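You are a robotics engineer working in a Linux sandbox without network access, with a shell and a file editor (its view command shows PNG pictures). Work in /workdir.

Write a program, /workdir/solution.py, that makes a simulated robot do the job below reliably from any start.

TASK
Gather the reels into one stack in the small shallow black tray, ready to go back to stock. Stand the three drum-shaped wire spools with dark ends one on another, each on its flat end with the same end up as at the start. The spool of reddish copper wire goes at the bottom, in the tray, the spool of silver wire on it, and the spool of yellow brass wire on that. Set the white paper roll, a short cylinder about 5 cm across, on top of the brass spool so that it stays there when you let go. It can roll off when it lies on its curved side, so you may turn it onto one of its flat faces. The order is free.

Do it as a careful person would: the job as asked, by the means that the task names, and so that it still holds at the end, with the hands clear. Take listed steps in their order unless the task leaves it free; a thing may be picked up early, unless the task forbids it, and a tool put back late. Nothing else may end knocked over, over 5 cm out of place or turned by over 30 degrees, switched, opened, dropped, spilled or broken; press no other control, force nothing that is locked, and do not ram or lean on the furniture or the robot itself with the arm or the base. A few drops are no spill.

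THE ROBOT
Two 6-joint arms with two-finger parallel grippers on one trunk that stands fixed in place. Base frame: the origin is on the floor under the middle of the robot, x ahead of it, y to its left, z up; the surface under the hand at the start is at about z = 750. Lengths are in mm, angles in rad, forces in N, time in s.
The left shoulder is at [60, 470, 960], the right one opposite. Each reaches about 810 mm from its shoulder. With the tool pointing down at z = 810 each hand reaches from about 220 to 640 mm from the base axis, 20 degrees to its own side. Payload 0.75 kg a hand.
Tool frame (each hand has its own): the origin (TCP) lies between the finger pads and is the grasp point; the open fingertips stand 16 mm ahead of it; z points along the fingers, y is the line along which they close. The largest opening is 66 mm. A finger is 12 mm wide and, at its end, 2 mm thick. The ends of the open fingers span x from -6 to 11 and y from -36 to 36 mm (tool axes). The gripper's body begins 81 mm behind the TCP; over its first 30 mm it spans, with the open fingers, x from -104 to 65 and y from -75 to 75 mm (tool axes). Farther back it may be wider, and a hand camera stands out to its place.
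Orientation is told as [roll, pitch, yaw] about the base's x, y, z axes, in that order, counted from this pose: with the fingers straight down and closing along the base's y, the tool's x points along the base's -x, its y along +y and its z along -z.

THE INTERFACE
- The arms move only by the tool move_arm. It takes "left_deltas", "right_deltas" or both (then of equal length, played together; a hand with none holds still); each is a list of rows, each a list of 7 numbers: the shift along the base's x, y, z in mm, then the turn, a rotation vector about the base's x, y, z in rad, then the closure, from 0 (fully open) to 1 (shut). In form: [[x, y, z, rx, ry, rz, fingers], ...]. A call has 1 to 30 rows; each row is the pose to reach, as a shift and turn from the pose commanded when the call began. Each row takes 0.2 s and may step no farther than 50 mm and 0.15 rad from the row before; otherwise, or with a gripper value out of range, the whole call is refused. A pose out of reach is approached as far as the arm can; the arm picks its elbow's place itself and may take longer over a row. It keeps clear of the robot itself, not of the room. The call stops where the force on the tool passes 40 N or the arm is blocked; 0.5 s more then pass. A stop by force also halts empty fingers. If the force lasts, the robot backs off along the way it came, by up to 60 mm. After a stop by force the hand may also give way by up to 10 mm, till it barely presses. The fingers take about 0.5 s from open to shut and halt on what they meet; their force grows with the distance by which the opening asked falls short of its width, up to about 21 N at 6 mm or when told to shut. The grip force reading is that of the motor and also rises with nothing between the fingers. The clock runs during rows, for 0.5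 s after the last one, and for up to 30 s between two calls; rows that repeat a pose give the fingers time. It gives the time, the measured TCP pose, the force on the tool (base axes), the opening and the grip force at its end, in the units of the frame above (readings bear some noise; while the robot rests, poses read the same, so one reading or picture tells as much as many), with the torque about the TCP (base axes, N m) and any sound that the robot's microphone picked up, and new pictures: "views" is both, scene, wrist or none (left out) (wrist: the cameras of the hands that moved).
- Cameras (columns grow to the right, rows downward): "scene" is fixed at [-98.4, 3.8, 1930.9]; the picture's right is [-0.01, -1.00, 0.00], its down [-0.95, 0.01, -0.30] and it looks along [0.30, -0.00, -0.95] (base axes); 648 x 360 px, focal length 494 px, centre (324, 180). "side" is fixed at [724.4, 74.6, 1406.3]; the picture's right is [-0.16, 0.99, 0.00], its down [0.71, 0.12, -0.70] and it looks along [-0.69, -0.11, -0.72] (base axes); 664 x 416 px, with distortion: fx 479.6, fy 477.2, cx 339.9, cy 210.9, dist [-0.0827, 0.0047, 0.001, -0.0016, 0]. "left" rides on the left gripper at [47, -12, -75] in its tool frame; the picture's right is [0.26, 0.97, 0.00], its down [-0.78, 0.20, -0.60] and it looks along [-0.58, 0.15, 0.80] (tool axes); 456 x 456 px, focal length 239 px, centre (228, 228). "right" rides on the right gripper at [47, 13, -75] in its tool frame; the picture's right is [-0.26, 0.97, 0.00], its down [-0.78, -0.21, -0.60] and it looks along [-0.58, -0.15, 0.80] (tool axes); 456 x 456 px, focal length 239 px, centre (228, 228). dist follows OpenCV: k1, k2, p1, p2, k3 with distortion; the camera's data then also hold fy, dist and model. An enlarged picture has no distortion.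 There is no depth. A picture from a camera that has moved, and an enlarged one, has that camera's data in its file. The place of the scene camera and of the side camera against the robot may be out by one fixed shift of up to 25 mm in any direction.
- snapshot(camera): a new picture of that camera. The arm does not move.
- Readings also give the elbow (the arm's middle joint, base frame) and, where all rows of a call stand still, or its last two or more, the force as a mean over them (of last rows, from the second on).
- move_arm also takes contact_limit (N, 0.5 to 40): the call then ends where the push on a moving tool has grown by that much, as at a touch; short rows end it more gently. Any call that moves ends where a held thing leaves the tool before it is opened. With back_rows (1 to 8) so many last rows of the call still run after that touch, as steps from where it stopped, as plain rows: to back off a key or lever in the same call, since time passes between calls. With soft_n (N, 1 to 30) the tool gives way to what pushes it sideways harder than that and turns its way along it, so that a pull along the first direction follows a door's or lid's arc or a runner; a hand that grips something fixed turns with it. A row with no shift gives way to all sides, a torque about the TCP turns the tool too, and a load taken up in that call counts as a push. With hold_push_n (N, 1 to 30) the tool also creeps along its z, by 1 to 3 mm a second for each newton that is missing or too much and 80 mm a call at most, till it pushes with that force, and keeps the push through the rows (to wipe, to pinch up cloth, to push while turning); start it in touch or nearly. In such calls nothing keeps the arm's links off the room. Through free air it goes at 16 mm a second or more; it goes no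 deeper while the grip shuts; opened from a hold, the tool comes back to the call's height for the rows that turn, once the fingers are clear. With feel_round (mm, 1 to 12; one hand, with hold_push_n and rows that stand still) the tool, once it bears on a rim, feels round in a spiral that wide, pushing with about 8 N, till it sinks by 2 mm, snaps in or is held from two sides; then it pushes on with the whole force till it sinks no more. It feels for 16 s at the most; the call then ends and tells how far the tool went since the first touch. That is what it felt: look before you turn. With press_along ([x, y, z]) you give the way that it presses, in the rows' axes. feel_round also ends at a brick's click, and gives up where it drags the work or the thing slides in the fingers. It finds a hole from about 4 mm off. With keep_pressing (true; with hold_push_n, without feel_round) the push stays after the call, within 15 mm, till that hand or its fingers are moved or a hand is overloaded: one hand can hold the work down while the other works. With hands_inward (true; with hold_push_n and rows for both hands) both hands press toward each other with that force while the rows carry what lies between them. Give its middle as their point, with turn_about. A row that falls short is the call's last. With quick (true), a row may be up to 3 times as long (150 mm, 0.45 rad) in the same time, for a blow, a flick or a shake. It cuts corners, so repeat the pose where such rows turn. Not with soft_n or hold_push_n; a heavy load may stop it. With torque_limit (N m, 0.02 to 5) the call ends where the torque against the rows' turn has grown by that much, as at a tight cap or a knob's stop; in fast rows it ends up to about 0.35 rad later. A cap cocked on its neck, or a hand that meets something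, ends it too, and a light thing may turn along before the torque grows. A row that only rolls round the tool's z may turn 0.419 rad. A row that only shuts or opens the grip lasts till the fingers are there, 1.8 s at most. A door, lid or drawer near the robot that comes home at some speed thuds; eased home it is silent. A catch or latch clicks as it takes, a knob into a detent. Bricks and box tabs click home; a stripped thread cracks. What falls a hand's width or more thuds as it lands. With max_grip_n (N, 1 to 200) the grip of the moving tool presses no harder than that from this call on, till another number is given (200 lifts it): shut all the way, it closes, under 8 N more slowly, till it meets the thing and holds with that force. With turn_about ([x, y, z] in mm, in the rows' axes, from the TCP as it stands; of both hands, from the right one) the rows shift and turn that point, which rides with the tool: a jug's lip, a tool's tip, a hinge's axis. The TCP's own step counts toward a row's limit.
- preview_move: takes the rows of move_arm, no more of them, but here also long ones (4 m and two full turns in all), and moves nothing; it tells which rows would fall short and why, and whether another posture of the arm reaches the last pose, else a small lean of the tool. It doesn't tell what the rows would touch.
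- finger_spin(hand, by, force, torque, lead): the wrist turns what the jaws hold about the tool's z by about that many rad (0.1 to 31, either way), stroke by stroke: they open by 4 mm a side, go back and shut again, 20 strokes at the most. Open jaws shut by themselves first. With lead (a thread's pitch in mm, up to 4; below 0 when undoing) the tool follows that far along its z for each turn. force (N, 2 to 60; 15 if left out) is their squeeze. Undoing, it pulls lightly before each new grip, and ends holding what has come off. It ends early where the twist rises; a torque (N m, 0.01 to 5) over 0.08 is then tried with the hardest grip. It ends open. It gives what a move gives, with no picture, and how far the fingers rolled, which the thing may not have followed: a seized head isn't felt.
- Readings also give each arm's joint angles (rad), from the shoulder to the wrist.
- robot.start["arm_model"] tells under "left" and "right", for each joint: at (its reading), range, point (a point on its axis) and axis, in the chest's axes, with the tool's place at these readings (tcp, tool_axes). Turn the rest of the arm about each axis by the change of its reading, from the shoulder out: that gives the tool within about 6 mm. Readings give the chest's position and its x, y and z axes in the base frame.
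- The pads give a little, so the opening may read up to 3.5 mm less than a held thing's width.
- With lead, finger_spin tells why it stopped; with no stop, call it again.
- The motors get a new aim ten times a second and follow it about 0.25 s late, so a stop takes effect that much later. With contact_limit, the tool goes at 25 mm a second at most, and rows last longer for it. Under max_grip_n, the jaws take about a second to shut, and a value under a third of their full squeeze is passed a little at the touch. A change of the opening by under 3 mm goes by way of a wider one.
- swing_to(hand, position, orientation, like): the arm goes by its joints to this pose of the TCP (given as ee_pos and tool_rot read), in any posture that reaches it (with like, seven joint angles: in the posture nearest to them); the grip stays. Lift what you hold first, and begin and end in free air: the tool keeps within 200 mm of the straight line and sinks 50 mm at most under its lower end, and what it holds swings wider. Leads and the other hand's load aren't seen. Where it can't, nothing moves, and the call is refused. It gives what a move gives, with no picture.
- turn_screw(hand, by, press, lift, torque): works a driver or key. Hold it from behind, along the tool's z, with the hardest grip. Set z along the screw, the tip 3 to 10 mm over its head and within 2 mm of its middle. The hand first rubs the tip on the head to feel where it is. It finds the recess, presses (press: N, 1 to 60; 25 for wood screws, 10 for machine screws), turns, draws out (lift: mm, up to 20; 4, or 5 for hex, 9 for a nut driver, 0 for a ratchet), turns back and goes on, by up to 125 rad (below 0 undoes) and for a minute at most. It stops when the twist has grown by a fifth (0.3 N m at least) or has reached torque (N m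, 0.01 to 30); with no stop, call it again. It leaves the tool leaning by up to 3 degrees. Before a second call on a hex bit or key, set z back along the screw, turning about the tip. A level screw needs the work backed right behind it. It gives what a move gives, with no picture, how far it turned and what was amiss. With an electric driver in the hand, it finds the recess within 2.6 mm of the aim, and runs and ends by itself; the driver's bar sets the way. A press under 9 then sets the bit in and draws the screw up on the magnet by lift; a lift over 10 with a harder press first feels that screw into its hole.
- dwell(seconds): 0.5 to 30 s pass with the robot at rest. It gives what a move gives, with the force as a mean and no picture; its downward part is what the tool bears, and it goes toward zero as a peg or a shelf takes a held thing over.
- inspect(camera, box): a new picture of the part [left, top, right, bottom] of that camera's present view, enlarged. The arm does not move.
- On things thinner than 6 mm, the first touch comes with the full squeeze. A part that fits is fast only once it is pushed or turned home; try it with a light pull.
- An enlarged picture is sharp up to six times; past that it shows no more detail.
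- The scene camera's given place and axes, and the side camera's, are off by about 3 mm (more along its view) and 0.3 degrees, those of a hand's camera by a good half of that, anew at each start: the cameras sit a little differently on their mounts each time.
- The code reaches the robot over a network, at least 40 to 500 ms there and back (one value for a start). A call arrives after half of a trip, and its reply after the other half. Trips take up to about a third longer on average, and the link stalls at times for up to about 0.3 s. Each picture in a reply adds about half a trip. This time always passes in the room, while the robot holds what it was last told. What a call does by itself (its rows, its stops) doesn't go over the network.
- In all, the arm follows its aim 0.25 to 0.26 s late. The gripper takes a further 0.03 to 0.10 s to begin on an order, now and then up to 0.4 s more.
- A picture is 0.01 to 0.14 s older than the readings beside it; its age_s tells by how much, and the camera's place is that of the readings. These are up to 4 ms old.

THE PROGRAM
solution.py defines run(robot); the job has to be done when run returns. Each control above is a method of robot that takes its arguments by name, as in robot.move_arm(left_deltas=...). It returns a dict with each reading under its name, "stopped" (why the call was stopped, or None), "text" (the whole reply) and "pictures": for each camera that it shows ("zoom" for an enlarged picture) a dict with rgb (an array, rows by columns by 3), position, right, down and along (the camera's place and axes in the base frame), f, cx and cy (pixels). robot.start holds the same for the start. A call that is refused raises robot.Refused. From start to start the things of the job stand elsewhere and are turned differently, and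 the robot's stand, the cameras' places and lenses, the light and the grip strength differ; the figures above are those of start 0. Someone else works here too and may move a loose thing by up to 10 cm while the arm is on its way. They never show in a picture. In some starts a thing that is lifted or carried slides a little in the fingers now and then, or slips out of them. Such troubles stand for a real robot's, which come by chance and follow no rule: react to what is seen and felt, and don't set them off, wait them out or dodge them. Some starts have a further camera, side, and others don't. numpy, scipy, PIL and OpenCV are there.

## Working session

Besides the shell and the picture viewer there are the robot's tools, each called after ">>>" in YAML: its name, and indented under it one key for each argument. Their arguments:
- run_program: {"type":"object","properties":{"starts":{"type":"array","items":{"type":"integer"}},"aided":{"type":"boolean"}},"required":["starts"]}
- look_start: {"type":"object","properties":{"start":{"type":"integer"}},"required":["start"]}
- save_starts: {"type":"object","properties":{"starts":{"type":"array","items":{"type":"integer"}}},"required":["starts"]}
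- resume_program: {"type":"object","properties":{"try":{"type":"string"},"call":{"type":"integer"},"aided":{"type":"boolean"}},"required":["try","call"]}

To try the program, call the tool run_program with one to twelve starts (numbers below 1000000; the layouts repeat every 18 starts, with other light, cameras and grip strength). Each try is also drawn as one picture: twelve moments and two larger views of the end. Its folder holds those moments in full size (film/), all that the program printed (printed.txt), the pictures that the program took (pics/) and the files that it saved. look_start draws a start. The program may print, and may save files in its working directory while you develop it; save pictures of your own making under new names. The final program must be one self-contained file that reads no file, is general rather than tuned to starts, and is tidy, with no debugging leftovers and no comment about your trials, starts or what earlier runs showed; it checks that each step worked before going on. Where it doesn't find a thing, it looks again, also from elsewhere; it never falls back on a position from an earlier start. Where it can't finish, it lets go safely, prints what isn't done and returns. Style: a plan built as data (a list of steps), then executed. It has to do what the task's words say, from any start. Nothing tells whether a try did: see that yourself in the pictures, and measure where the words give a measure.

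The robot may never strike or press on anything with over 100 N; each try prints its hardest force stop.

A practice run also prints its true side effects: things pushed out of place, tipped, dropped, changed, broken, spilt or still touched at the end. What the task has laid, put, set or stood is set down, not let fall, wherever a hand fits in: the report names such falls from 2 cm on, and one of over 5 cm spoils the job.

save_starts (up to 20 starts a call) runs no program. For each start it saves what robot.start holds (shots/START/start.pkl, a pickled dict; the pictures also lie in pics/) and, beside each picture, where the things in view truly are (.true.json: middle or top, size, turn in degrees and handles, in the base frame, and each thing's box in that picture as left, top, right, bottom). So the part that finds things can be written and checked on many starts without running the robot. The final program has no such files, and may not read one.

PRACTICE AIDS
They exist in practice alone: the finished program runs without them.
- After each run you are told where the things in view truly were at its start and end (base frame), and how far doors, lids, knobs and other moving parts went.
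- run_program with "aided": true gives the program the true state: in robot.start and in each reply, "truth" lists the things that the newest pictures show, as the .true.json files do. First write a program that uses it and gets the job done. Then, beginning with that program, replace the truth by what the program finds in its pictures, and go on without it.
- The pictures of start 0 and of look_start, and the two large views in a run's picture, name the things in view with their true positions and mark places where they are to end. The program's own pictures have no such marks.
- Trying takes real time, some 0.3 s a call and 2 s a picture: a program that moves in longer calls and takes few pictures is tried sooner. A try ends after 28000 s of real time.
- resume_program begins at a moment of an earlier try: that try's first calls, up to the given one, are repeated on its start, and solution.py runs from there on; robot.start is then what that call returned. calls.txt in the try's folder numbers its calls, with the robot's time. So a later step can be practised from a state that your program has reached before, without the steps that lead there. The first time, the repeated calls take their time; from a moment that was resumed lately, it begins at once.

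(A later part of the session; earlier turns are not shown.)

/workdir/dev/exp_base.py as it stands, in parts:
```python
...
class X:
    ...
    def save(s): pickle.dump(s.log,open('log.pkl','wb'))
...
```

View /workdir/runs/024_start1011/film.png

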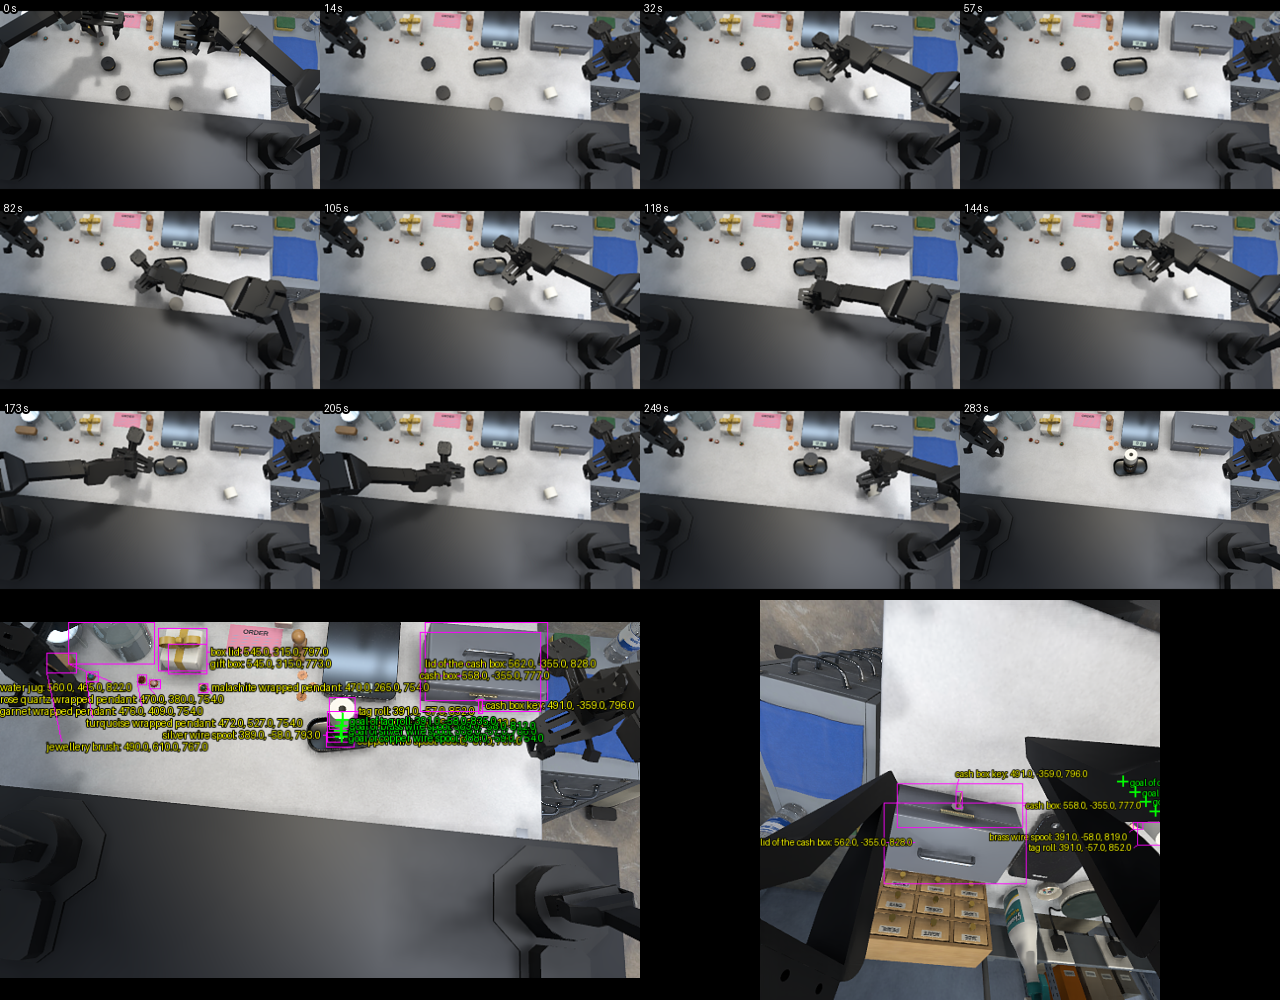

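View /workdir/runs/024_start1015/film.png

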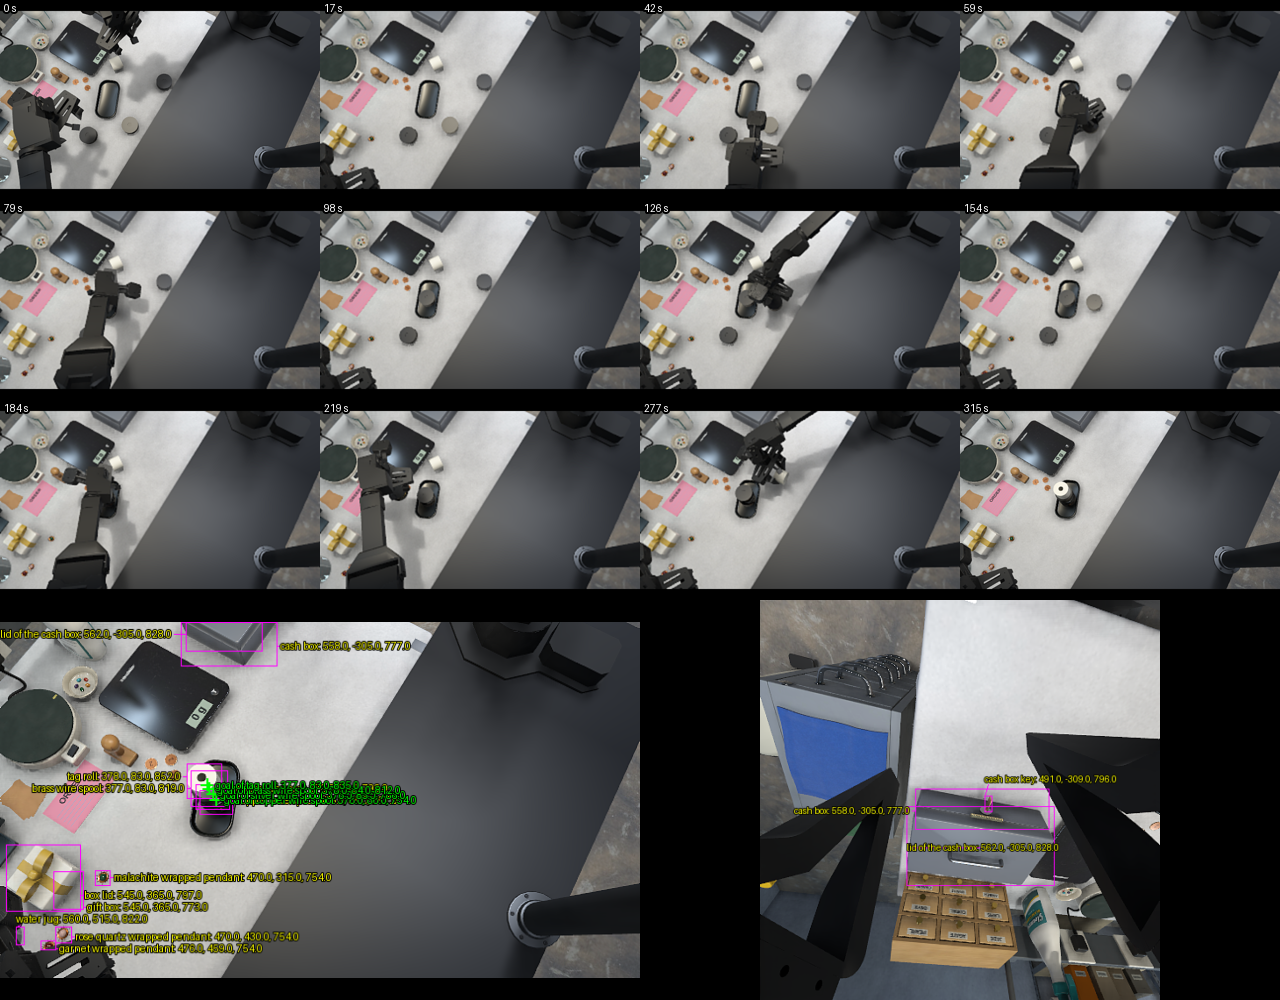

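```bash
cd /workdir && sed -n 100,243p solution.py; sed -n 1189,1592p solution.py
```

```text
# ------------------------------------------------------------------ shapes
# A shape gives, for an eye in its own frame, points on its visible edges, their tangents and their weights.

def ring(radius, z, count, weight):
    a = np.arange(count) * 2 * math.pi / count
    c, s, o = np.cos(a), np.sin(a), np.zeros(count)
    return np.c_[radius * c, radius * s, o + z], np.c_[-s, c, o], o + weight


def joined(parts):
    return tuple(np.concatenate(column) for column in zip(*parts))


def behind_cylinder(points, eye, radius, bottom, top):
    """Which points a cylinder round the z axis hides from the eye."""
    ray = eye - points
    a = (ray[:, :2] ** 2).sum(1) + 1e-9
    b = (ray[:, :2] * points[:, :2]).sum(1)
    root = np.sqrt(np.maximum(b * b - a * ((points[:, :2] ** 2).sum(1) - (radius - 0.1) ** 2), 0))
    rise = np.where(np.abs(ray[:, 2]) < 1e-6, 1e-6, ray[:, 2])
    t0, t1 = (bottom + 0.1 - points[:, 2]) / rise, (top - 0.1 - points[:, 2]) / rise
    enter = np.maximum.reduce([(-b - root) / a, np.minimum(t0, t1), np.zeros(len(a))])
    leave = np.minimum.reduce([(-b + root) / a, np.maximum(t0, t1), np.ones(len(a))])
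    return leave > enter


class Shape:
    cylinders = ()
    seat = 0.0          # how high over its origin another thing stands on it
    darker = 0.0        # how surely its full-weight edges are darker inside than outside, on the bench
    pale = False

    def hides(self, points, eye):
        hidden = np.zeros(len(points), bool)
        for cylinder in self.cylinders:
            hidden |= behind_cylinder(points, eye, *cylinder)
        return hidden

    def edges(self, eye):
        points, tangents, weights = self.all_edges(eye)
        seen = ~self.hides(points, eye)
        return points[seen], tangents[seen], weights[seen]

    def hull(self, spare=0.0):
        return np.vstack([ring(self.radius + spare, side * (self.height / 2 + spare), 24, 0)[0] for side in (-1, 1)])

    def rests(self, point):
        """The ways in which it can rest on a level surface at the point."""
        lying = [Pose(point + self.radius * UP, turn(yaw * UP) @ turn([0, math.pi / 2, 0]))
                 for yaw in np.arange(12) * math.pi / 12]
        return [[Pose(point + self.height / 2 * UP)], lying]

    def leans(self, point):
        """The ways in which it can lean on a low edge there."""
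        return [Pose(point + (self.radius * math.sin(lean) + self.height / 2 * math.cos(lean)) * UP,
                     turn(lean * heading(yaw))) for lean in (0.25, 0.5) for yaw in np.arange(8) * math.pi / 4]

    def footprint(self, pose):
        """Upright posts that cover it, as rows of x, y, radius and top."""
        axis = pose.R[:, 2]
        lean = np.linalg.norm(axis[:2])
        radius = math.hypot(self.radius, lean * self.height / 4)
        top = pose.p[2] + lean * self.radius + abs(axis[2]) * self.height / 2
        return [(*(pose.p + side * axis * self.height / 4)[:2], radius, top) for side in (-1, 1)]


class Spool(Shape):
    """Its origin is in its middle and z points through the top end, which shows a hub."""
    radius, height, darker = SPOOL_R, SPOOL_H, 0.3
    top = seat = SPOOL_H / 2
    cylinders = ((SPOOL_R, top - FLANGE_H, top), (WIRE_R, -top, top), (SPOOL_R, -top, FLANGE_H - top))

    def all_edges(self, eye):
        parts = [ring(HUB_R, self.top, 24, 0.5)]
        for z, face in ((self.top, 1), (self.top - FLANGE_H, -1), (FLANGE_H - self.top, 1), (-self.top, -1)):
            points, tangents, weights = ring(SPOOL_R, z, 72, 1.0)
            crease = (face * (eye[2] - z) > 0) & (((eye - points) * points)[:, :2].sum(1) > 0)
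            parts.append((points, tangents, np.where(crease, 0.4, weights)))
        return joined(parts)


class Roll(Shape):
    """Its origin is in its middle and z is its axis."""
    radius, height, pale = ROLL_R, ROLL_L, True
    cylinders = ((ROLL_R, -ROLL_L / 2, ROLL_L / 2),)

    def all_edges(self, eye):
        parts = [ring(ROLL_R, side * ROLL_L / 2, 80, 1.0) for side in (-1, 1)]
        z = np.linspace(-0.46, 0.46, 22) * ROLL_L
        spread = math.acos(min(1.0, ROLL_R / max(np.linalg.norm(eye[:2]), 1e-6)))
        for side in (-1, 1):
            line = ROLL_R * heading(yaw_of(eye) + side * spread) + np.outer(z, UP)
            parts.append((line, np.tile(UP, (len(z), 1)), np.ones(len(z))))
        return joined(parts)


class Tray(Shape):
    """Its origin is in the middle of its underside and x runs along it."""
    radius, height, seat, darker = TRAY_L / 2, TRAY_H, TRAY_FLOOR, 0.9

    def __init__(self):
        corner = np.array([TRAY_L / 2 - TRAY_CORNER, TRAY_W / 2 - TRAY_CORNER, 0.0])
        core, outward = [], []
        for k, signs in enumerate([(1, 1, 0), (-1, 1, 0), (-1, -1, 0), (1, -1, 0)]):
            here, following = corner * signs, corner * (-signs[1], signs[0], 0)
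            for a in np.linspace(0, math.pi / 2, 12):
                core.append(here)
                outward.append(heading(k * math.pi / 2 + a))
            for t in np.linspace(0, 1, int(np.linalg.norm(following - here) / 4))[1:-1]:
                core.append(here + t * (following - here))
                outward.append(outward[-1])
        self.outward = np.array(outward)
        self.outline = np.array(core) + TRAY_CORNER * self.outward

    def all_edges(self, eye):
        ray = eye - self.outline - TRAY_H / 2 * UP
        out = (ray * self.outward).sum(1)
        grazed = unit(ray[:, 2:] * self.outward - out[:, None] * UP)
        rim = self.outline - TRAY_RIM * self.outward + (TRAY_H - TRAY_RIM) * UP
        fillet = self.outline + TRAY_FILLET * (UP - self.outward + grazed)
        tangents, near, wall = np.cross(UP, self.outward), out > 0, out > 0.3 * ray[:, 2]
        outline = np.where(near[:, None], fillet, rim + TRAY_RIM * grazed)
        return joined([(outline, tangents, np.where(wall, 0.4, 1.0)),
                       ((rim - TRAY_RIM * grazed)[wall], tangents[wall], np.full(wall.sum(), 0.3))])

    def hull(self, spare=0.0):
        outline = (self.outline + spare * self.outward)[::3]
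        return np.vstack([outline - spare * UP, outline + (TRAY_H + spare) * UP])

    def rests(self, point):
        return [[Pose(point, turn(yaw * UP)) for yaw in np.arange(24) * math.pi / 24]]

    def leans(self, point):
        return []

    def footprint(self, pose):
        return [(x, y, 2.0, z + TRAY_H) for x, y, z in pose.apply((self.outline - self.outward)[::2])]


SPOOL, ROLL, TRAY = Spool(), Roll(), Tray()


# --------------------------------------------------------------------- job

SAFE_Z = 895.0      # an empty hand travels at least this high
WORK_AREA = np.array([400.0, 0.0, TABLE_Z]), (215.0, 470.0)
SWEEP = [np.array([x, y, TABLE_Z]) for x, way in ((280, 1), (450, -1)) for y in way * np.array([300, 100, -100, -300])]
# An outline's support: past doubt; enough against the bench; enough against the tray, or where the thing is expected.
SURE_FIT, GOOD_FIT, DIM_FIT = 0.72, 0.64, 0.42


class Setback(Exception):
    """A step did not work out; it may be tried again."""


class Job:
    def __init__(self, robot):
        self.arms = [Arm(robot, side) for side in ("left", "right")]
        self.scene = SceneCamera(robot)
        shapes = {"tray": TRAY, **dict.fromkeys(WIRES, SPOOL), "roll": ROLL}
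        self.things = {name: Thing(name, shape) for name, shape in shapes.items()}
        self.bench = Bench(self.arms, list(self.things.values()))
        self.tray = self.things["tray"]
        self.checked, self.hands_free, self.dropped = True, True, False

    # ---- moving

    def moved(self, arm, stopped):
        arm.parked = False
        if arm.held and arm.gap < 2 * arm.held.shape.radius - 15:
            raise Setback(f"the {self.lose_load(arm).name} left the fingers")
        if stopped:
            self.checked = False
            raise Setback(f"the {arm.side} arm was stopped: {stopped}")

    def move(self, arm, *goals, **options):
        self.moved(arm, arm.move(*goals, **options))

    def park(self, but=None):
        """Draw the hands back to their own sides."""
        for arm in self.arms:
            if arm is not but and not arm.parked:
                out = np.sign(arm.chain.shoulder[1])
                goal = Pose([300, 400 * out, 1000], tool_axes(-0.5 * out, 0))
                self.move(arm, *route(self.bench, arm, goal, SAFE_Z))
                arm.parked = True

    def reaches(self, arm, *poses):
        self.park(but=arm)
        return arm.reaches(poses)

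    def travel(self, arm, goal):
        """Take the hand to the goal: high when it is empty, and no higher than need be when it holds something."""
        self.park(but=arm)
        floor = min(arm.pose.p[2], goal.p[2]) if arm.held else SAFE_Z
        self.move(arm, *route(self.bench, arm, goal, floor))

    def hover(self, arm, goal, above, look, tolerance):
        """Come to rest over a goal that is renewed after each look, within tolerance along the tool's x and y."""
        def misses():
            off, side = (goal().p - arm.pose.p), arm.pose.R[:, 1]
            return np.abs([off @ np.cross(side, UP), off @ side]) / tolerance

        for attempt in range(5):
            if arm.pose.p[2] < goal().p[2] + above + 8:
                self.move(arm, goal().shifted((above + 14) * UP), goal().shifted(above * UP), pace=8)
            else:
                self.move(arm, goal().shifted(above * UP), pace=8)
            look()
            off = arm.pose.step_to(goal().shifted(above * UP))
            if np.linalg.norm(off[:2]) < 4 + attempt and np.linalg.norm(off[3:]) < 0.04 + 0.005 * attempt:
                for trim in range(4):
                    if misses().max() < 1 + 0.15 * (attempt + trim):
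                        return
                    self.moved(arm, arm.creep(Pose([*goal().p[:2], arm.pose.p[2]], goal().R), SIDEWAYS))
        raise Setback(f"the {arm.side} hand doesn't come to rest where it should")

    def lower(self, arm, goal, beyond):
        """Go straight down till the hand is at the goal or something bears it; returns how far above the goal it is."""
        for extra in (0, 2, 4):
            height = arm.pose.p[2]
            self.moved(arm, arm.creep(goal.shifted(-(beyond + extra) * UP), DOWNWARD))
            if arm.pose.p[2] < goal.p[2] + 2.5 - beyond / 3 or arm.pose.p[2] > height - 0.5:
                break
        return arm.pose.p[2] - goal.p[2]

    def rise(self, arm, by):
        self.moved(arm, arm.creep(arm.pose.shifted(by * UP), DOWNWARD))

    # ---- seeing

    def watch(self, point, height=130.0, without=(), turned=0):
        """Take a hand's camera to a good view of the point and return that arm; turned asks for another side."""
        poses = []
        for arm, pose in vantages(self.bench, point, height, without):
            if all(np.linalg.norm(pose.p - other.p) > 80 for other in poses):
                if len(poses) < turned:
                    poses.append(pose)
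                elif self.reaches(arm, pose):
                    self.travel(arm, pose)
                    arm.calibrate()
                    return arm
        return None

    def picture(self, arm, *things):
        """A picture, enlarged round where the things should be."""
        self.bench.loosen(arm)
        spare = max(8 + 3 * np.sqrt(np.diag(self.bench.doubt(arm, thing))[:2].max()) for thing in things)
        points = [thing.pose.apply(thing.shape.hull(spare)) for thing in things]
        view = arm.view(np.vstack(points + ([load_points(arm)] if arm.held else [])))
        if arm.held:
            self.measure_grip(arm, view)
            view.cover(load_points(arm), 0.012)
        return view

    def measure(self, arm, view, thing):
        """Whether the thing is about where it should be, or None if too little is in view; learns from the fit."""
        doubt = 4 * (self.bench.doubt(arm, thing) + np.diag(FIT_FLOOR ** 2))
        wide = np.sqrt(np.diag(doubt))
        heights = (0,) if wide[2] < 5 else 0.6 * wide[2] * np.array([-1, 0, 1])
        yaws = (0,) if wide[5] < 0.08 or (thing.shape.cylinders and is_upright(thing.pose)) else (-0.07, 0, 0.07)
        poses = [thing.pose.nudged(np.array([0, 0, z, 0, 0, yaw])) for z in heights for yaw in yaws]
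        starts = [thing.pose] + starts_near(view, thing.shape, poses, 4 + 1.5 * wide[:2].max())
        fit = fit_shape(view, thing.shape, starts, np.linalg.inv(doubt), thing.pose, self.bench.occluders(thing))
        if fit.seen < (0.15 if fit.support > GOOD_FIT else 0.25):
            return None
        off = thing.pose.step_to(fit.pose)
        if fit.support < (GOOD_FIT if thing is self.tray else DIM_FIT) or off @ np.linalg.solve(doubt, off) > 14:
            return False
        self.bench.learn(arm, thing, fit)
        view.camera = arm.pose * arm.mount
        return True

    def measure_pile(self, arm, top):
        """Measure the tray and the top of the pile in it; returns the verdict on each."""
        view = self.picture(arm, *top.pile())
        return {thing: self.measure(arm, view, thing) for thing in dict.fromkeys([self.tray, top])}

    def measure_grip(self, arm, view):
        """See where the load sits in the fingers; it may have slid or swung there."""
        fit = fit_held(view, arm.held.shape, arm.pose * arm.grip, arm.pose.R[:, 1], self.bench.occluders(arm.held))
        if fit.support > DIM_FIT:
            arm.grip = arm.pose.inverse() * fit.pose
        elif fit.support < 0.33 and fit.seen > 0.5:
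            raise Setback(f"can't see how the {arm.held.name} sits in the fingers")

    def require(self, arm, thing):
        """Make sure that the thing is where it should be."""
        if not self.measure(arm, self.picture(arm, thing), thing):
            thing.forget()
            raise Setback(f"the {thing.name} is not where it was")

    def over_tray(self, point, spare):
        tray = self.tray.pose
        return tray is not None and (np.abs(tray.inverse().apply(point)[:2]) - spare < (TRAY_L / 2, TRAY_W / 2)).all()

    def margin(self, shape, fit):
        """By how much a fit's support passes what a true one has at that place."""
        return fit.support - (DIM_FIT if shape is SPOOL and self.over_tray(fit.pose.p, SPOOL_R) else GOOD_FIT)

    def floor_under(self, point):
        """The point on the bench, or on the tray's floor, on which a thing would rest there."""
        return np.r_[point[:2], TABLE_Z + TRAY_FLOOR * self.over_tray(point, -20)]

    def fit_resting(self, view, shape, point, reach, hops=8):
        """The best fit of a shape that rests in any way near the point."""
        floor = self.floor_under(point)
        poses = sum(shape.rests(floor), [])
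        if hops:
            poses += [pose.shifted(z * UP) for pose in poses[:1] if shape.cylinders for z in (-8, 0, 8)]
            poses += shape.leans(floor) if self.dropped else []
        return fit_shape(view, shape, starts_near(view, shape, poses, reach), spread(20, 0.06, 0.3, 12), hops=hops)

    def sightings(self, eye, view, shape, centre, reach, wanted):
        """Fits in the view that still look like the shape when enlarged, at places where no known thing stands."""
        def is_new(pose, fits=()):
            others = [fit.pose for fit in fits] + [thing.pose for thing in self.bench.known()
                                                   if thing.shape.cylinders and shape.cylinders]
            return all(np.linalg.norm((pose.p - other.p)[:2]) > 35 for other in others)

        guesses = [guess for poses in shape.rests(centre) for guess in search_shape(view, shape, poses, reach, 7)]
        fits = [self.fit_resting(view, shape, guess.p, 8, hops=0) for guess in guesses if is_new(guess)]
        found = []
        for fit in sorted(fits, reverse=True)[:wanted + 5]:
            sure = sum(other.support > SURE_FIT for other in found)
            if sure < wanted and self.margin(shape, fit) > -0.19 and is_new(fit.pose, found):
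                fit = self.fit_resting(eye.view(fit.pose.apply(shape.hull(20))), shape, fit.pose.p, 14)
                if self.margin(shape, fit) > -0.08 and fit.seen > 0.3 and is_new(fit.pose, found):
                    found.append(fit)
        return [(shape, fit) for fit in found]

    def examine(self, shape, point):
        """Look closely at a sighting, from other sides too if need be, and enter it under its name."""
        for turned in range(3):
            arm = self.watch(np.r_[point[:2], TABLE_Z + 15], turned=turned)
            if arm is None:
                return
            self.bench.loosen(arm)
            view = arm.view(Pose(point).apply(shape.hull(40)))
            fit = self.fit_resting(view, shape, point, 45)
            name = wire_colour(view, fit.pose) if shape is SPOOL else "tray" if shape is TRAY else "roll"
            end = top_end(view, fit.pose) if shape is SPOOL and self.dropped else 1
            if name and end and fit.seen > 0.6:
                thing = self.things[name]
                if fit.support > GOOD_FIT + 0.04 or (self.margin(shape, fit) > 0.04 and thing.pose is None):
                    return self.enter(arm, thing, fit, end)
            if turned and self.margin(shape, fit) < -0.09:
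                return

    def enter(self, arm, thing, fit, end):
        """Take a thing to rest where it has been found; what stands in the tray has gone with it."""
        riders = self.top().pile()[:-1] if thing is self.tray else []
        thing.forget()
        rests = sum(thing.shape.rests(self.floor_under(fit.pose.p)), [])
        rest = min(rests, key=lambda pose: np.abs(pose.R - fit.expected.R).sum())
        if self.dropped and abs(angle_between(fit.pose.R[:, 2], UP) - angle_between(rest.R[:, 2], UP)) > 0.1:
            self.bench.put(thing, fit.pose, spread(30, 0.1, 0.3, 5))
        else:
            self.bench.put(thing, rest, spread(30, 0.006, 0.3, 0.5))
        self.bench.learn(arm, thing, fit)
        thing.pose *= Pose(R=np.diag([1, end, end]))
        for rider in riders:
            self.bench.put(rider, Pose(np.r_[thing.pose.p[:2], rider.pose.p[2]]), spread(8, 0.02, 0.15, 1.5))

    # ---- handling

    def can_take(self, grasp, thing):
        return self.reaches(grasp.arm, grasp.pose(thing).shifted(80 * UP), grasp.pose(thing))

    def take(self, grasp, thing):
        arm, shape = grasp.arm, thing.shape
        top = max(post[3] for post in shape.footprint(thing.pose))
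        above = top + 29 - grasp.pose(thing).p[2]
        self.bench.tried.append(grasp.pose(thing))
        self.travel(arm, grasp.pose(thing).shifted((above + 40) * UP))
        arm.calibrate()
        self.require(arm, thing)
        self.hover(arm, lambda: grasp.pose(thing), above, lambda: self.require(arm, thing),
                   (2.0, 0.3 * (33 - shape.radius)))
        if self.lower(arm, grasp.pose(thing), 0.0) > 5:
            raise Setback(f"the fingers met something on their way down round the {thing.name}")
        arm.set_fingers(1.0)
        thing.forget()
        if not 2 * shape.radius - 12 < arm.gap < 2 * shape.radius + 3:
            raise Setback(f"the fingers didn't close on the {thing.name}")
        arm.held, arm.grip = thing, arm.pose.inverse() * thing.last
        arm.grip.p[1] = 0.0
        self.rise(arm, 25)
        self.measure_grip(arm, arm.view(load_points(arm)))

    def set_on(self, grasp, base):
        arm, thing = grasp.arm, grasp.arm.held

        def goal():
            return grasp.end_pose(arm.grip, thing, base)

        def cost(spin):
            spun = replace(grasp, end_yaw=grasp.end_yaw + spin)
            return setting_cost(self.bench, spun, arm.grip, thing, base, UTMOST) + abs(spin)

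        def adapt():
            """A swing in the fingers may call for another heading of the hand; tells whether it did."""
            if cost(0.0) < math.inf:
                return False
            spin = min(TWISTS, key=cost)
            if cost(spin) == math.inf:
                raise Setback(f"the {thing.name} sits badly in the fingers")
            grasp.end_yaw += spin
            return True

        def look():
            seen = self.measure_pile(arm, base)
            if seen[self.tray] is False and not seen[base]:
                raise Setback(f"the {base.name} is no longer under the {thing.name}")
            if adapt():
                self.rise(arm, 20)
                self.travel(arm, goal().shifted(26 * UP))

        adapt()
        self.checked = False
        for pose in outlooks(self.bench, arm, base, goal())[:12:4]:
            self.travel(arm, pose)
            if self.measure_pile(arm, base)[base]:
                break
        else:
            raise Setback(f"the {base.name} is not where it was")
        adapt()
        self.travel(arm, goal().shifted(26 * UP))
        for _ in range(3):
            self.hover(arm, goal, 12, look, (1.8, 1.8))
            self.lower(arm, goal(), 3.0)
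            look()
            off = arm.pose.step_to(goal())
            if np.linalg.norm(off[:2]) < 4.5 and abs(off[2]) < 6 and np.linalg.norm(off[3:]) < 0.15:
                break
        else:
            raise Setback(f"the {thing.name} doesn't settle on the {base.name}")
        self.enter_on_pile(arm, base, 4.0)
        self.let_go(arm)

    def enter_on_pile(self, arm, base, doubt):
        standing = np.r_[(arm.pose * arm.grip).p[:2], base.seat[2] + arm.held.shape.height / 2]
        self.bench.put(arm.held, Pose(standing), spread(doubt, 0.02, 0.15, 1.5))
        arm.held.base = base

    def set_down(self, arm, goals):
        """Set the load on the bench, at the first of the tool poses where nothing turns out to be under it."""
        for goal in goals:
            self.travel(arm, goal.shifted(25 * UP))
            if self.lower(arm, goal, 6.0) < 7:
                break
        arm.held.last = arm.pose * arm.grip
        self.let_go(arm)

    def let_go(self, arm):
        arm.held = None
        arm.set_fingers(0.0)
        self.rise(arm, 28)
        self.move(arm, arm.pose.shifted(28 * UP), pace=14)

    def lose_load(self, arm):
        """A thing that falls may shift the others. If it falls right over the pile, it is first looked for there."""
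        thing, top = arm.held, self.top()
        thing.last = arm.pose * arm.grip
        for other in self.bench.known():
            self.bench.unsettle(other, 4.0)
        if top.base and np.linalg.norm((thing.last.p - top.seat)[:2]) < 25:
            self.enter_on_pile(arm, top, 8.0)
        arm.held, self.checked, self.dropped = None, False, True
        return thing

    def hand_over(self, thing, base):
        """Move the thing to a free place from which it is easier to take to the base."""
        for grasp, spot in stopovers(self.bench, thing, base):
            if self.can_take(grasp, thing):
                self.take(grasp, thing)
                arm = grasp.arm
                return self.set_down(arm, [grasp.end_pose(arm.grip, thing, spot)] + put_downs(self.bench, arm))
        raise Setback(f"no arm can take the {thing.name} to the {base.name}")

    # ---- steps

    def missing(self):
        return [thing for thing in self.things.values() if thing.pose is None]

    def top(self):
        return max(self.things.values(), key=lambda thing: len(thing.pile()))

    def free_hands(self):
        """After a setback: set down what a hand holds, where it took it if it can, and lift the hands."""
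        for arm in self.arms:
            if arm.held:
                self.set_down(arm, put_downs(self.bench, arm))
            elif arm.closure or arm.pose.p[2] < SAFE_Z - 10:
                self.let_go(arm)
        self.hands_free = True

    def find_things(self):
        """Find what is missing: near where it last was, then in the scene picture, then all over the bench."""
        last_places = [np.r_[thing.last.p[:2], TABLE_Z] for thing in self.missing() if thing.last]
        for place in last_places + [None] + SWEEP:
            shapes = [thing.shape for thing in self.missing()]
            if not shapes:
                return
            if place is None:
                self.park()
                eye, (centre, reach) = self.scene, WORK_AREA
            else:
                eye, centre, reach = self.watch(place, 230.0), place, (125.0, 125.0)
            if eye:
                view = eye.view()
                seen = [sighting for shape in dict.fromkeys(shapes)
                        for sighting in self.sightings(eye, view, shape, centre, reach, shapes.count(shape))]
                seen.sort(key=lambda sighting: (-min(sighting[1].support, SURE_FIT), sighting[1].pose.p[1]))
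                for shape, fit in seen:
                    if any(thing.shape is shape for thing in self.missing()):
                        self.examine(shape, fit.pose.p)
        if self.missing():
            raise Setback("can't find the " + ", the ".join(thing.name for thing in self.missing()))

    def check_pile(self):
        """See that the topmost thing stands level and centred on its base."""
        top, tray_seen = self.top(), False
        for turned in range(3):
            arm = self.watch(top.seat - 10 * UP, without=top.pile(), turned=turned)
            seen = self.measure_pile(arm, top) if arm else {}
            tray_seen = tray_seen or seen.get(self.tray)
            if seen.get(top):
                break
        else:
            lost = top if tray_seen else self.tray
            lost.forget()
            raise Setback(f"the {lost.name} is not where it was")
        top.askew = top.base is not None and not is_centred(top, top.base)
        self.checked = True

    def stack(self, thing, base):
        if stands_on(thing, base):
            thing.base, self.checked = base, False
            return
        for grasp in grasps(self.bench, thing, base)[:12]:
            if self.can_take(grasp, thing):
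                self.take(grasp, thing)
                return self.set_on(grasp, base)
        self.hand_over(thing, base)
```

```bash
cd /workdir && for d in 023_start1003 024_start1011 024_start1015; do echo == $d; ls runs/$d/pics | grep -v json | tr '\n' ' ' | cut -c1-1800; echo; grep -n -i "left the\|stopped\|thud\|slip" runs/$d/calls.txt | head; done; head -20 runs/024_start1015/calls.txt; sed -n '/^def top_end/,/^$/p' solution.py
```

```text
== 023_start1003
000_left.png 000_right.png 000_scene.png 000_side.png 004_scene.png 005_zoom.png 006_zoom.png 008_zoom.png 009_zoom.png 010_zoom.png 014_right.png 015_zoom.png 019_zoom.png 023_zoom.png 026_zoom.png 031_left.png 032_zoom.png 037_zoom.png 039_zoom.png 045_zoom.png 056_left.png 057_zoom.png 061_zoom.png 066_zoom.png 069_zoom.png 074_zoom.png 076_zoom.png 080_zoom.png 082_zoom.png 090_zoom.png 095_zoom.png 097_zoom.png 103_zoom.png 105_zoom.png 109_zoom.png 111_zoom.png 118_zoom.png 123_zoom.png 125_zoom.png 130_zoom.png 138_left.png 139_zoom.png 143_zoom.png 146_zoom.png 151_zoom.png 153_zoom.png 158_zoom.png 160_zoom.png 163_zoom.png 167_zoom.png 173_zoom.png 178_zoom.png 180_zoom.png 185_zoom.png 187_zoom.png 190_zoom.png 192_zoom.png 200_zoom.png 

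== 024_start1011
000_left.png 000_right.png 000_scene.png 000_side.png 004_scene.png 005_zoom.png 006_zoom.png 008_zoom.png 009_zoom.png 010_zoom.png 011_zoom.png 012_zoom.png 013_zoom.png 014_zoom.png 015_zoom.png 017_zoom.png 021_right.png 022_zoom.png 026_zoom.png 029_zoom.png 034_left.png 035_zoom.png 039_zoom.png 046_zoom.png 048_zoom.png 054_zoom.png 058_zoom.png 062_zoom.png 064_zoom.png 072_zoom.png 076_zoom.png 078_zoom.png 083_zoom.png 086_zoom.png 089_zoom.png 092_zoom.png 099_zoom.png 104_zoom.png 106_zoom.png 111_zoom.png 119_left.png 120_zoom.png 124_zoom.png 127_zoom.png 131_zoom.png 133_zoom.png 140_zoom.png 142_zoom.png 145_zoom.png 148_zoom.png 154_zoom.png 159_zoom.png 161_zoom.png 166_zoom.png 169_zoom.png 172_zoom.png 175_zoom.png 183_zoom.png 

== 024_start1015
000_left.png 000_right.png 000_scene.png 000_side.png 004_scene.png 005_zoom.png 006_zoom.png 008_zoom.png 009_zoom.png 010_zoom.png 015_left.png 016_zoom.png 019_zoom.png 023_zoom.png 027_zoom.png 030_zoom.png 034_zoom.png 037_zoom.png 042_zoom.png 046_zoom.png 050_zoom.png 052_zoom.png 061_zoom.png 069_right.png 070_zoom.png 072_zoom.png 077_zoom.png 086_right.png 087_right.png 088_zoom.png 091_zoom.png 095_zoom.png 100_zoom.png 103_zoom.png 110_zoom.png 112_zoom.png 116_zoom.png 118_zoom.png 125_zoom.png 128_zoom.png 131_zoom.png 135_zoom.png 137_zoom.png 141_zoom.png 143_zoom.png 146_zoom.png 152_zoom.png 158_zoom.png 161_zoom.png 165_zoom.png 169_zoom.png 172_zoom.png 174_zoom.png 178_zoom.png 184_zoom.png 

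1 3.8 s move_arm
2 10.4 s move_arm
3 10.7 s snapshot
4 13.6 s inspect
5 17.5 s inspect
6 18.2 s inspect
7 18.9 s inspect
8 23.0 s inspect
9 23.7 s preview_move
10 29.6 s move_arm
11 29.9 s snapshot
12 30.4 s inspect
13 31.4 s preview_move
14 34.4 s move_arm
15 34.7 s inspect
16 35.6 s preview_move
17 38.4 s move_arm
18 38.7 s inspect
19 39.6 s preview_move
20 42.2 s move_arm
def top_end(view, pose):
    """The end of a spool that has the hub, 1 or -1 along its z, or None if the picture shows neither end well."""
    eye = pose.inverse().apply(view.camera.p)
    end = np.sign(eye[2])
    pixels = view.project(pose.apply(np.array([ring(HUB_R + out, end * SPOOL.top, 36, 0)[0]
                                               for out in np.linspace(-2, 2, 9)])))
    if abs(eye[2]) < 0.35 * np.linalg.norm(eye) or not view.shows(pixels).all():
        return None
    grey = view.sample(view.grey, pixels)
    return end if np.percentile(np.ptp(grey, axis=0), 75) > 0.25 * (np.median(grey[-1]) + 10) else -end
```

```bash
cd /workdir && python3 - <<'E'
from PIL import Image, ImageDraw
sets={'023_start1003':['118','130','139','146','163','167','200'],'024_start1011':['099','111','120','127','145','148','183'],'024_start1015':['070','077','088','095','116','118','184']}
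W=230
im=Image.new('RGB',(W*7,W*3))
d=ImageDraw.Draw(im)
for r,(k,v) in enumerate(sets.items()):
    for c,n in enumerate(v):
        p=Image.open(f'runs/{k}/pics/{n}_zoom.png').convert('RGB'); p.thumbnail((W,W))
        im.paste(p,(c*W,r*W)); d.text((c*W+3,r*W+3),f'{k[-4:]} {n}',fill=(255,0,0))
im.save('dev/after_slips.png')
E
```

```text
(no output)
```

View /workdir/dev/after_slips.png

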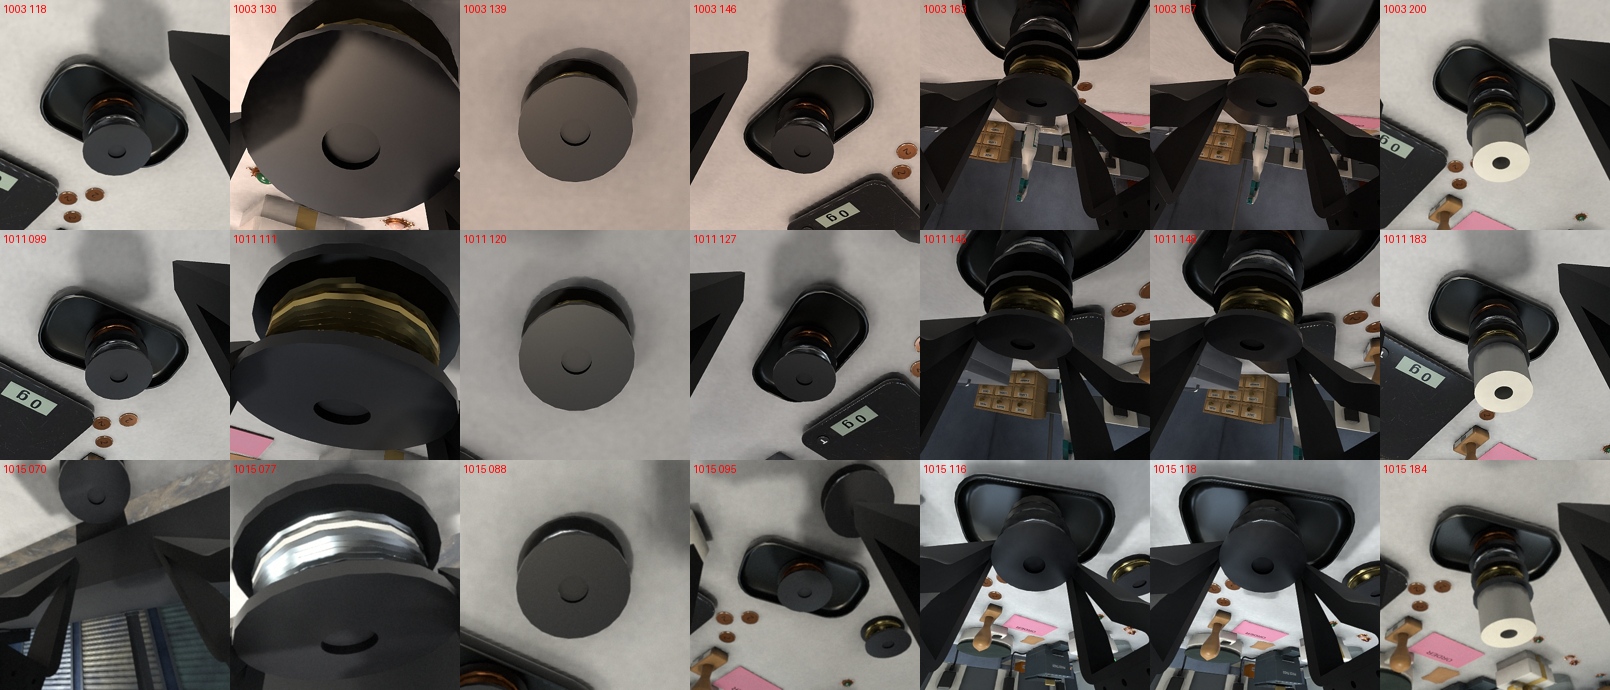

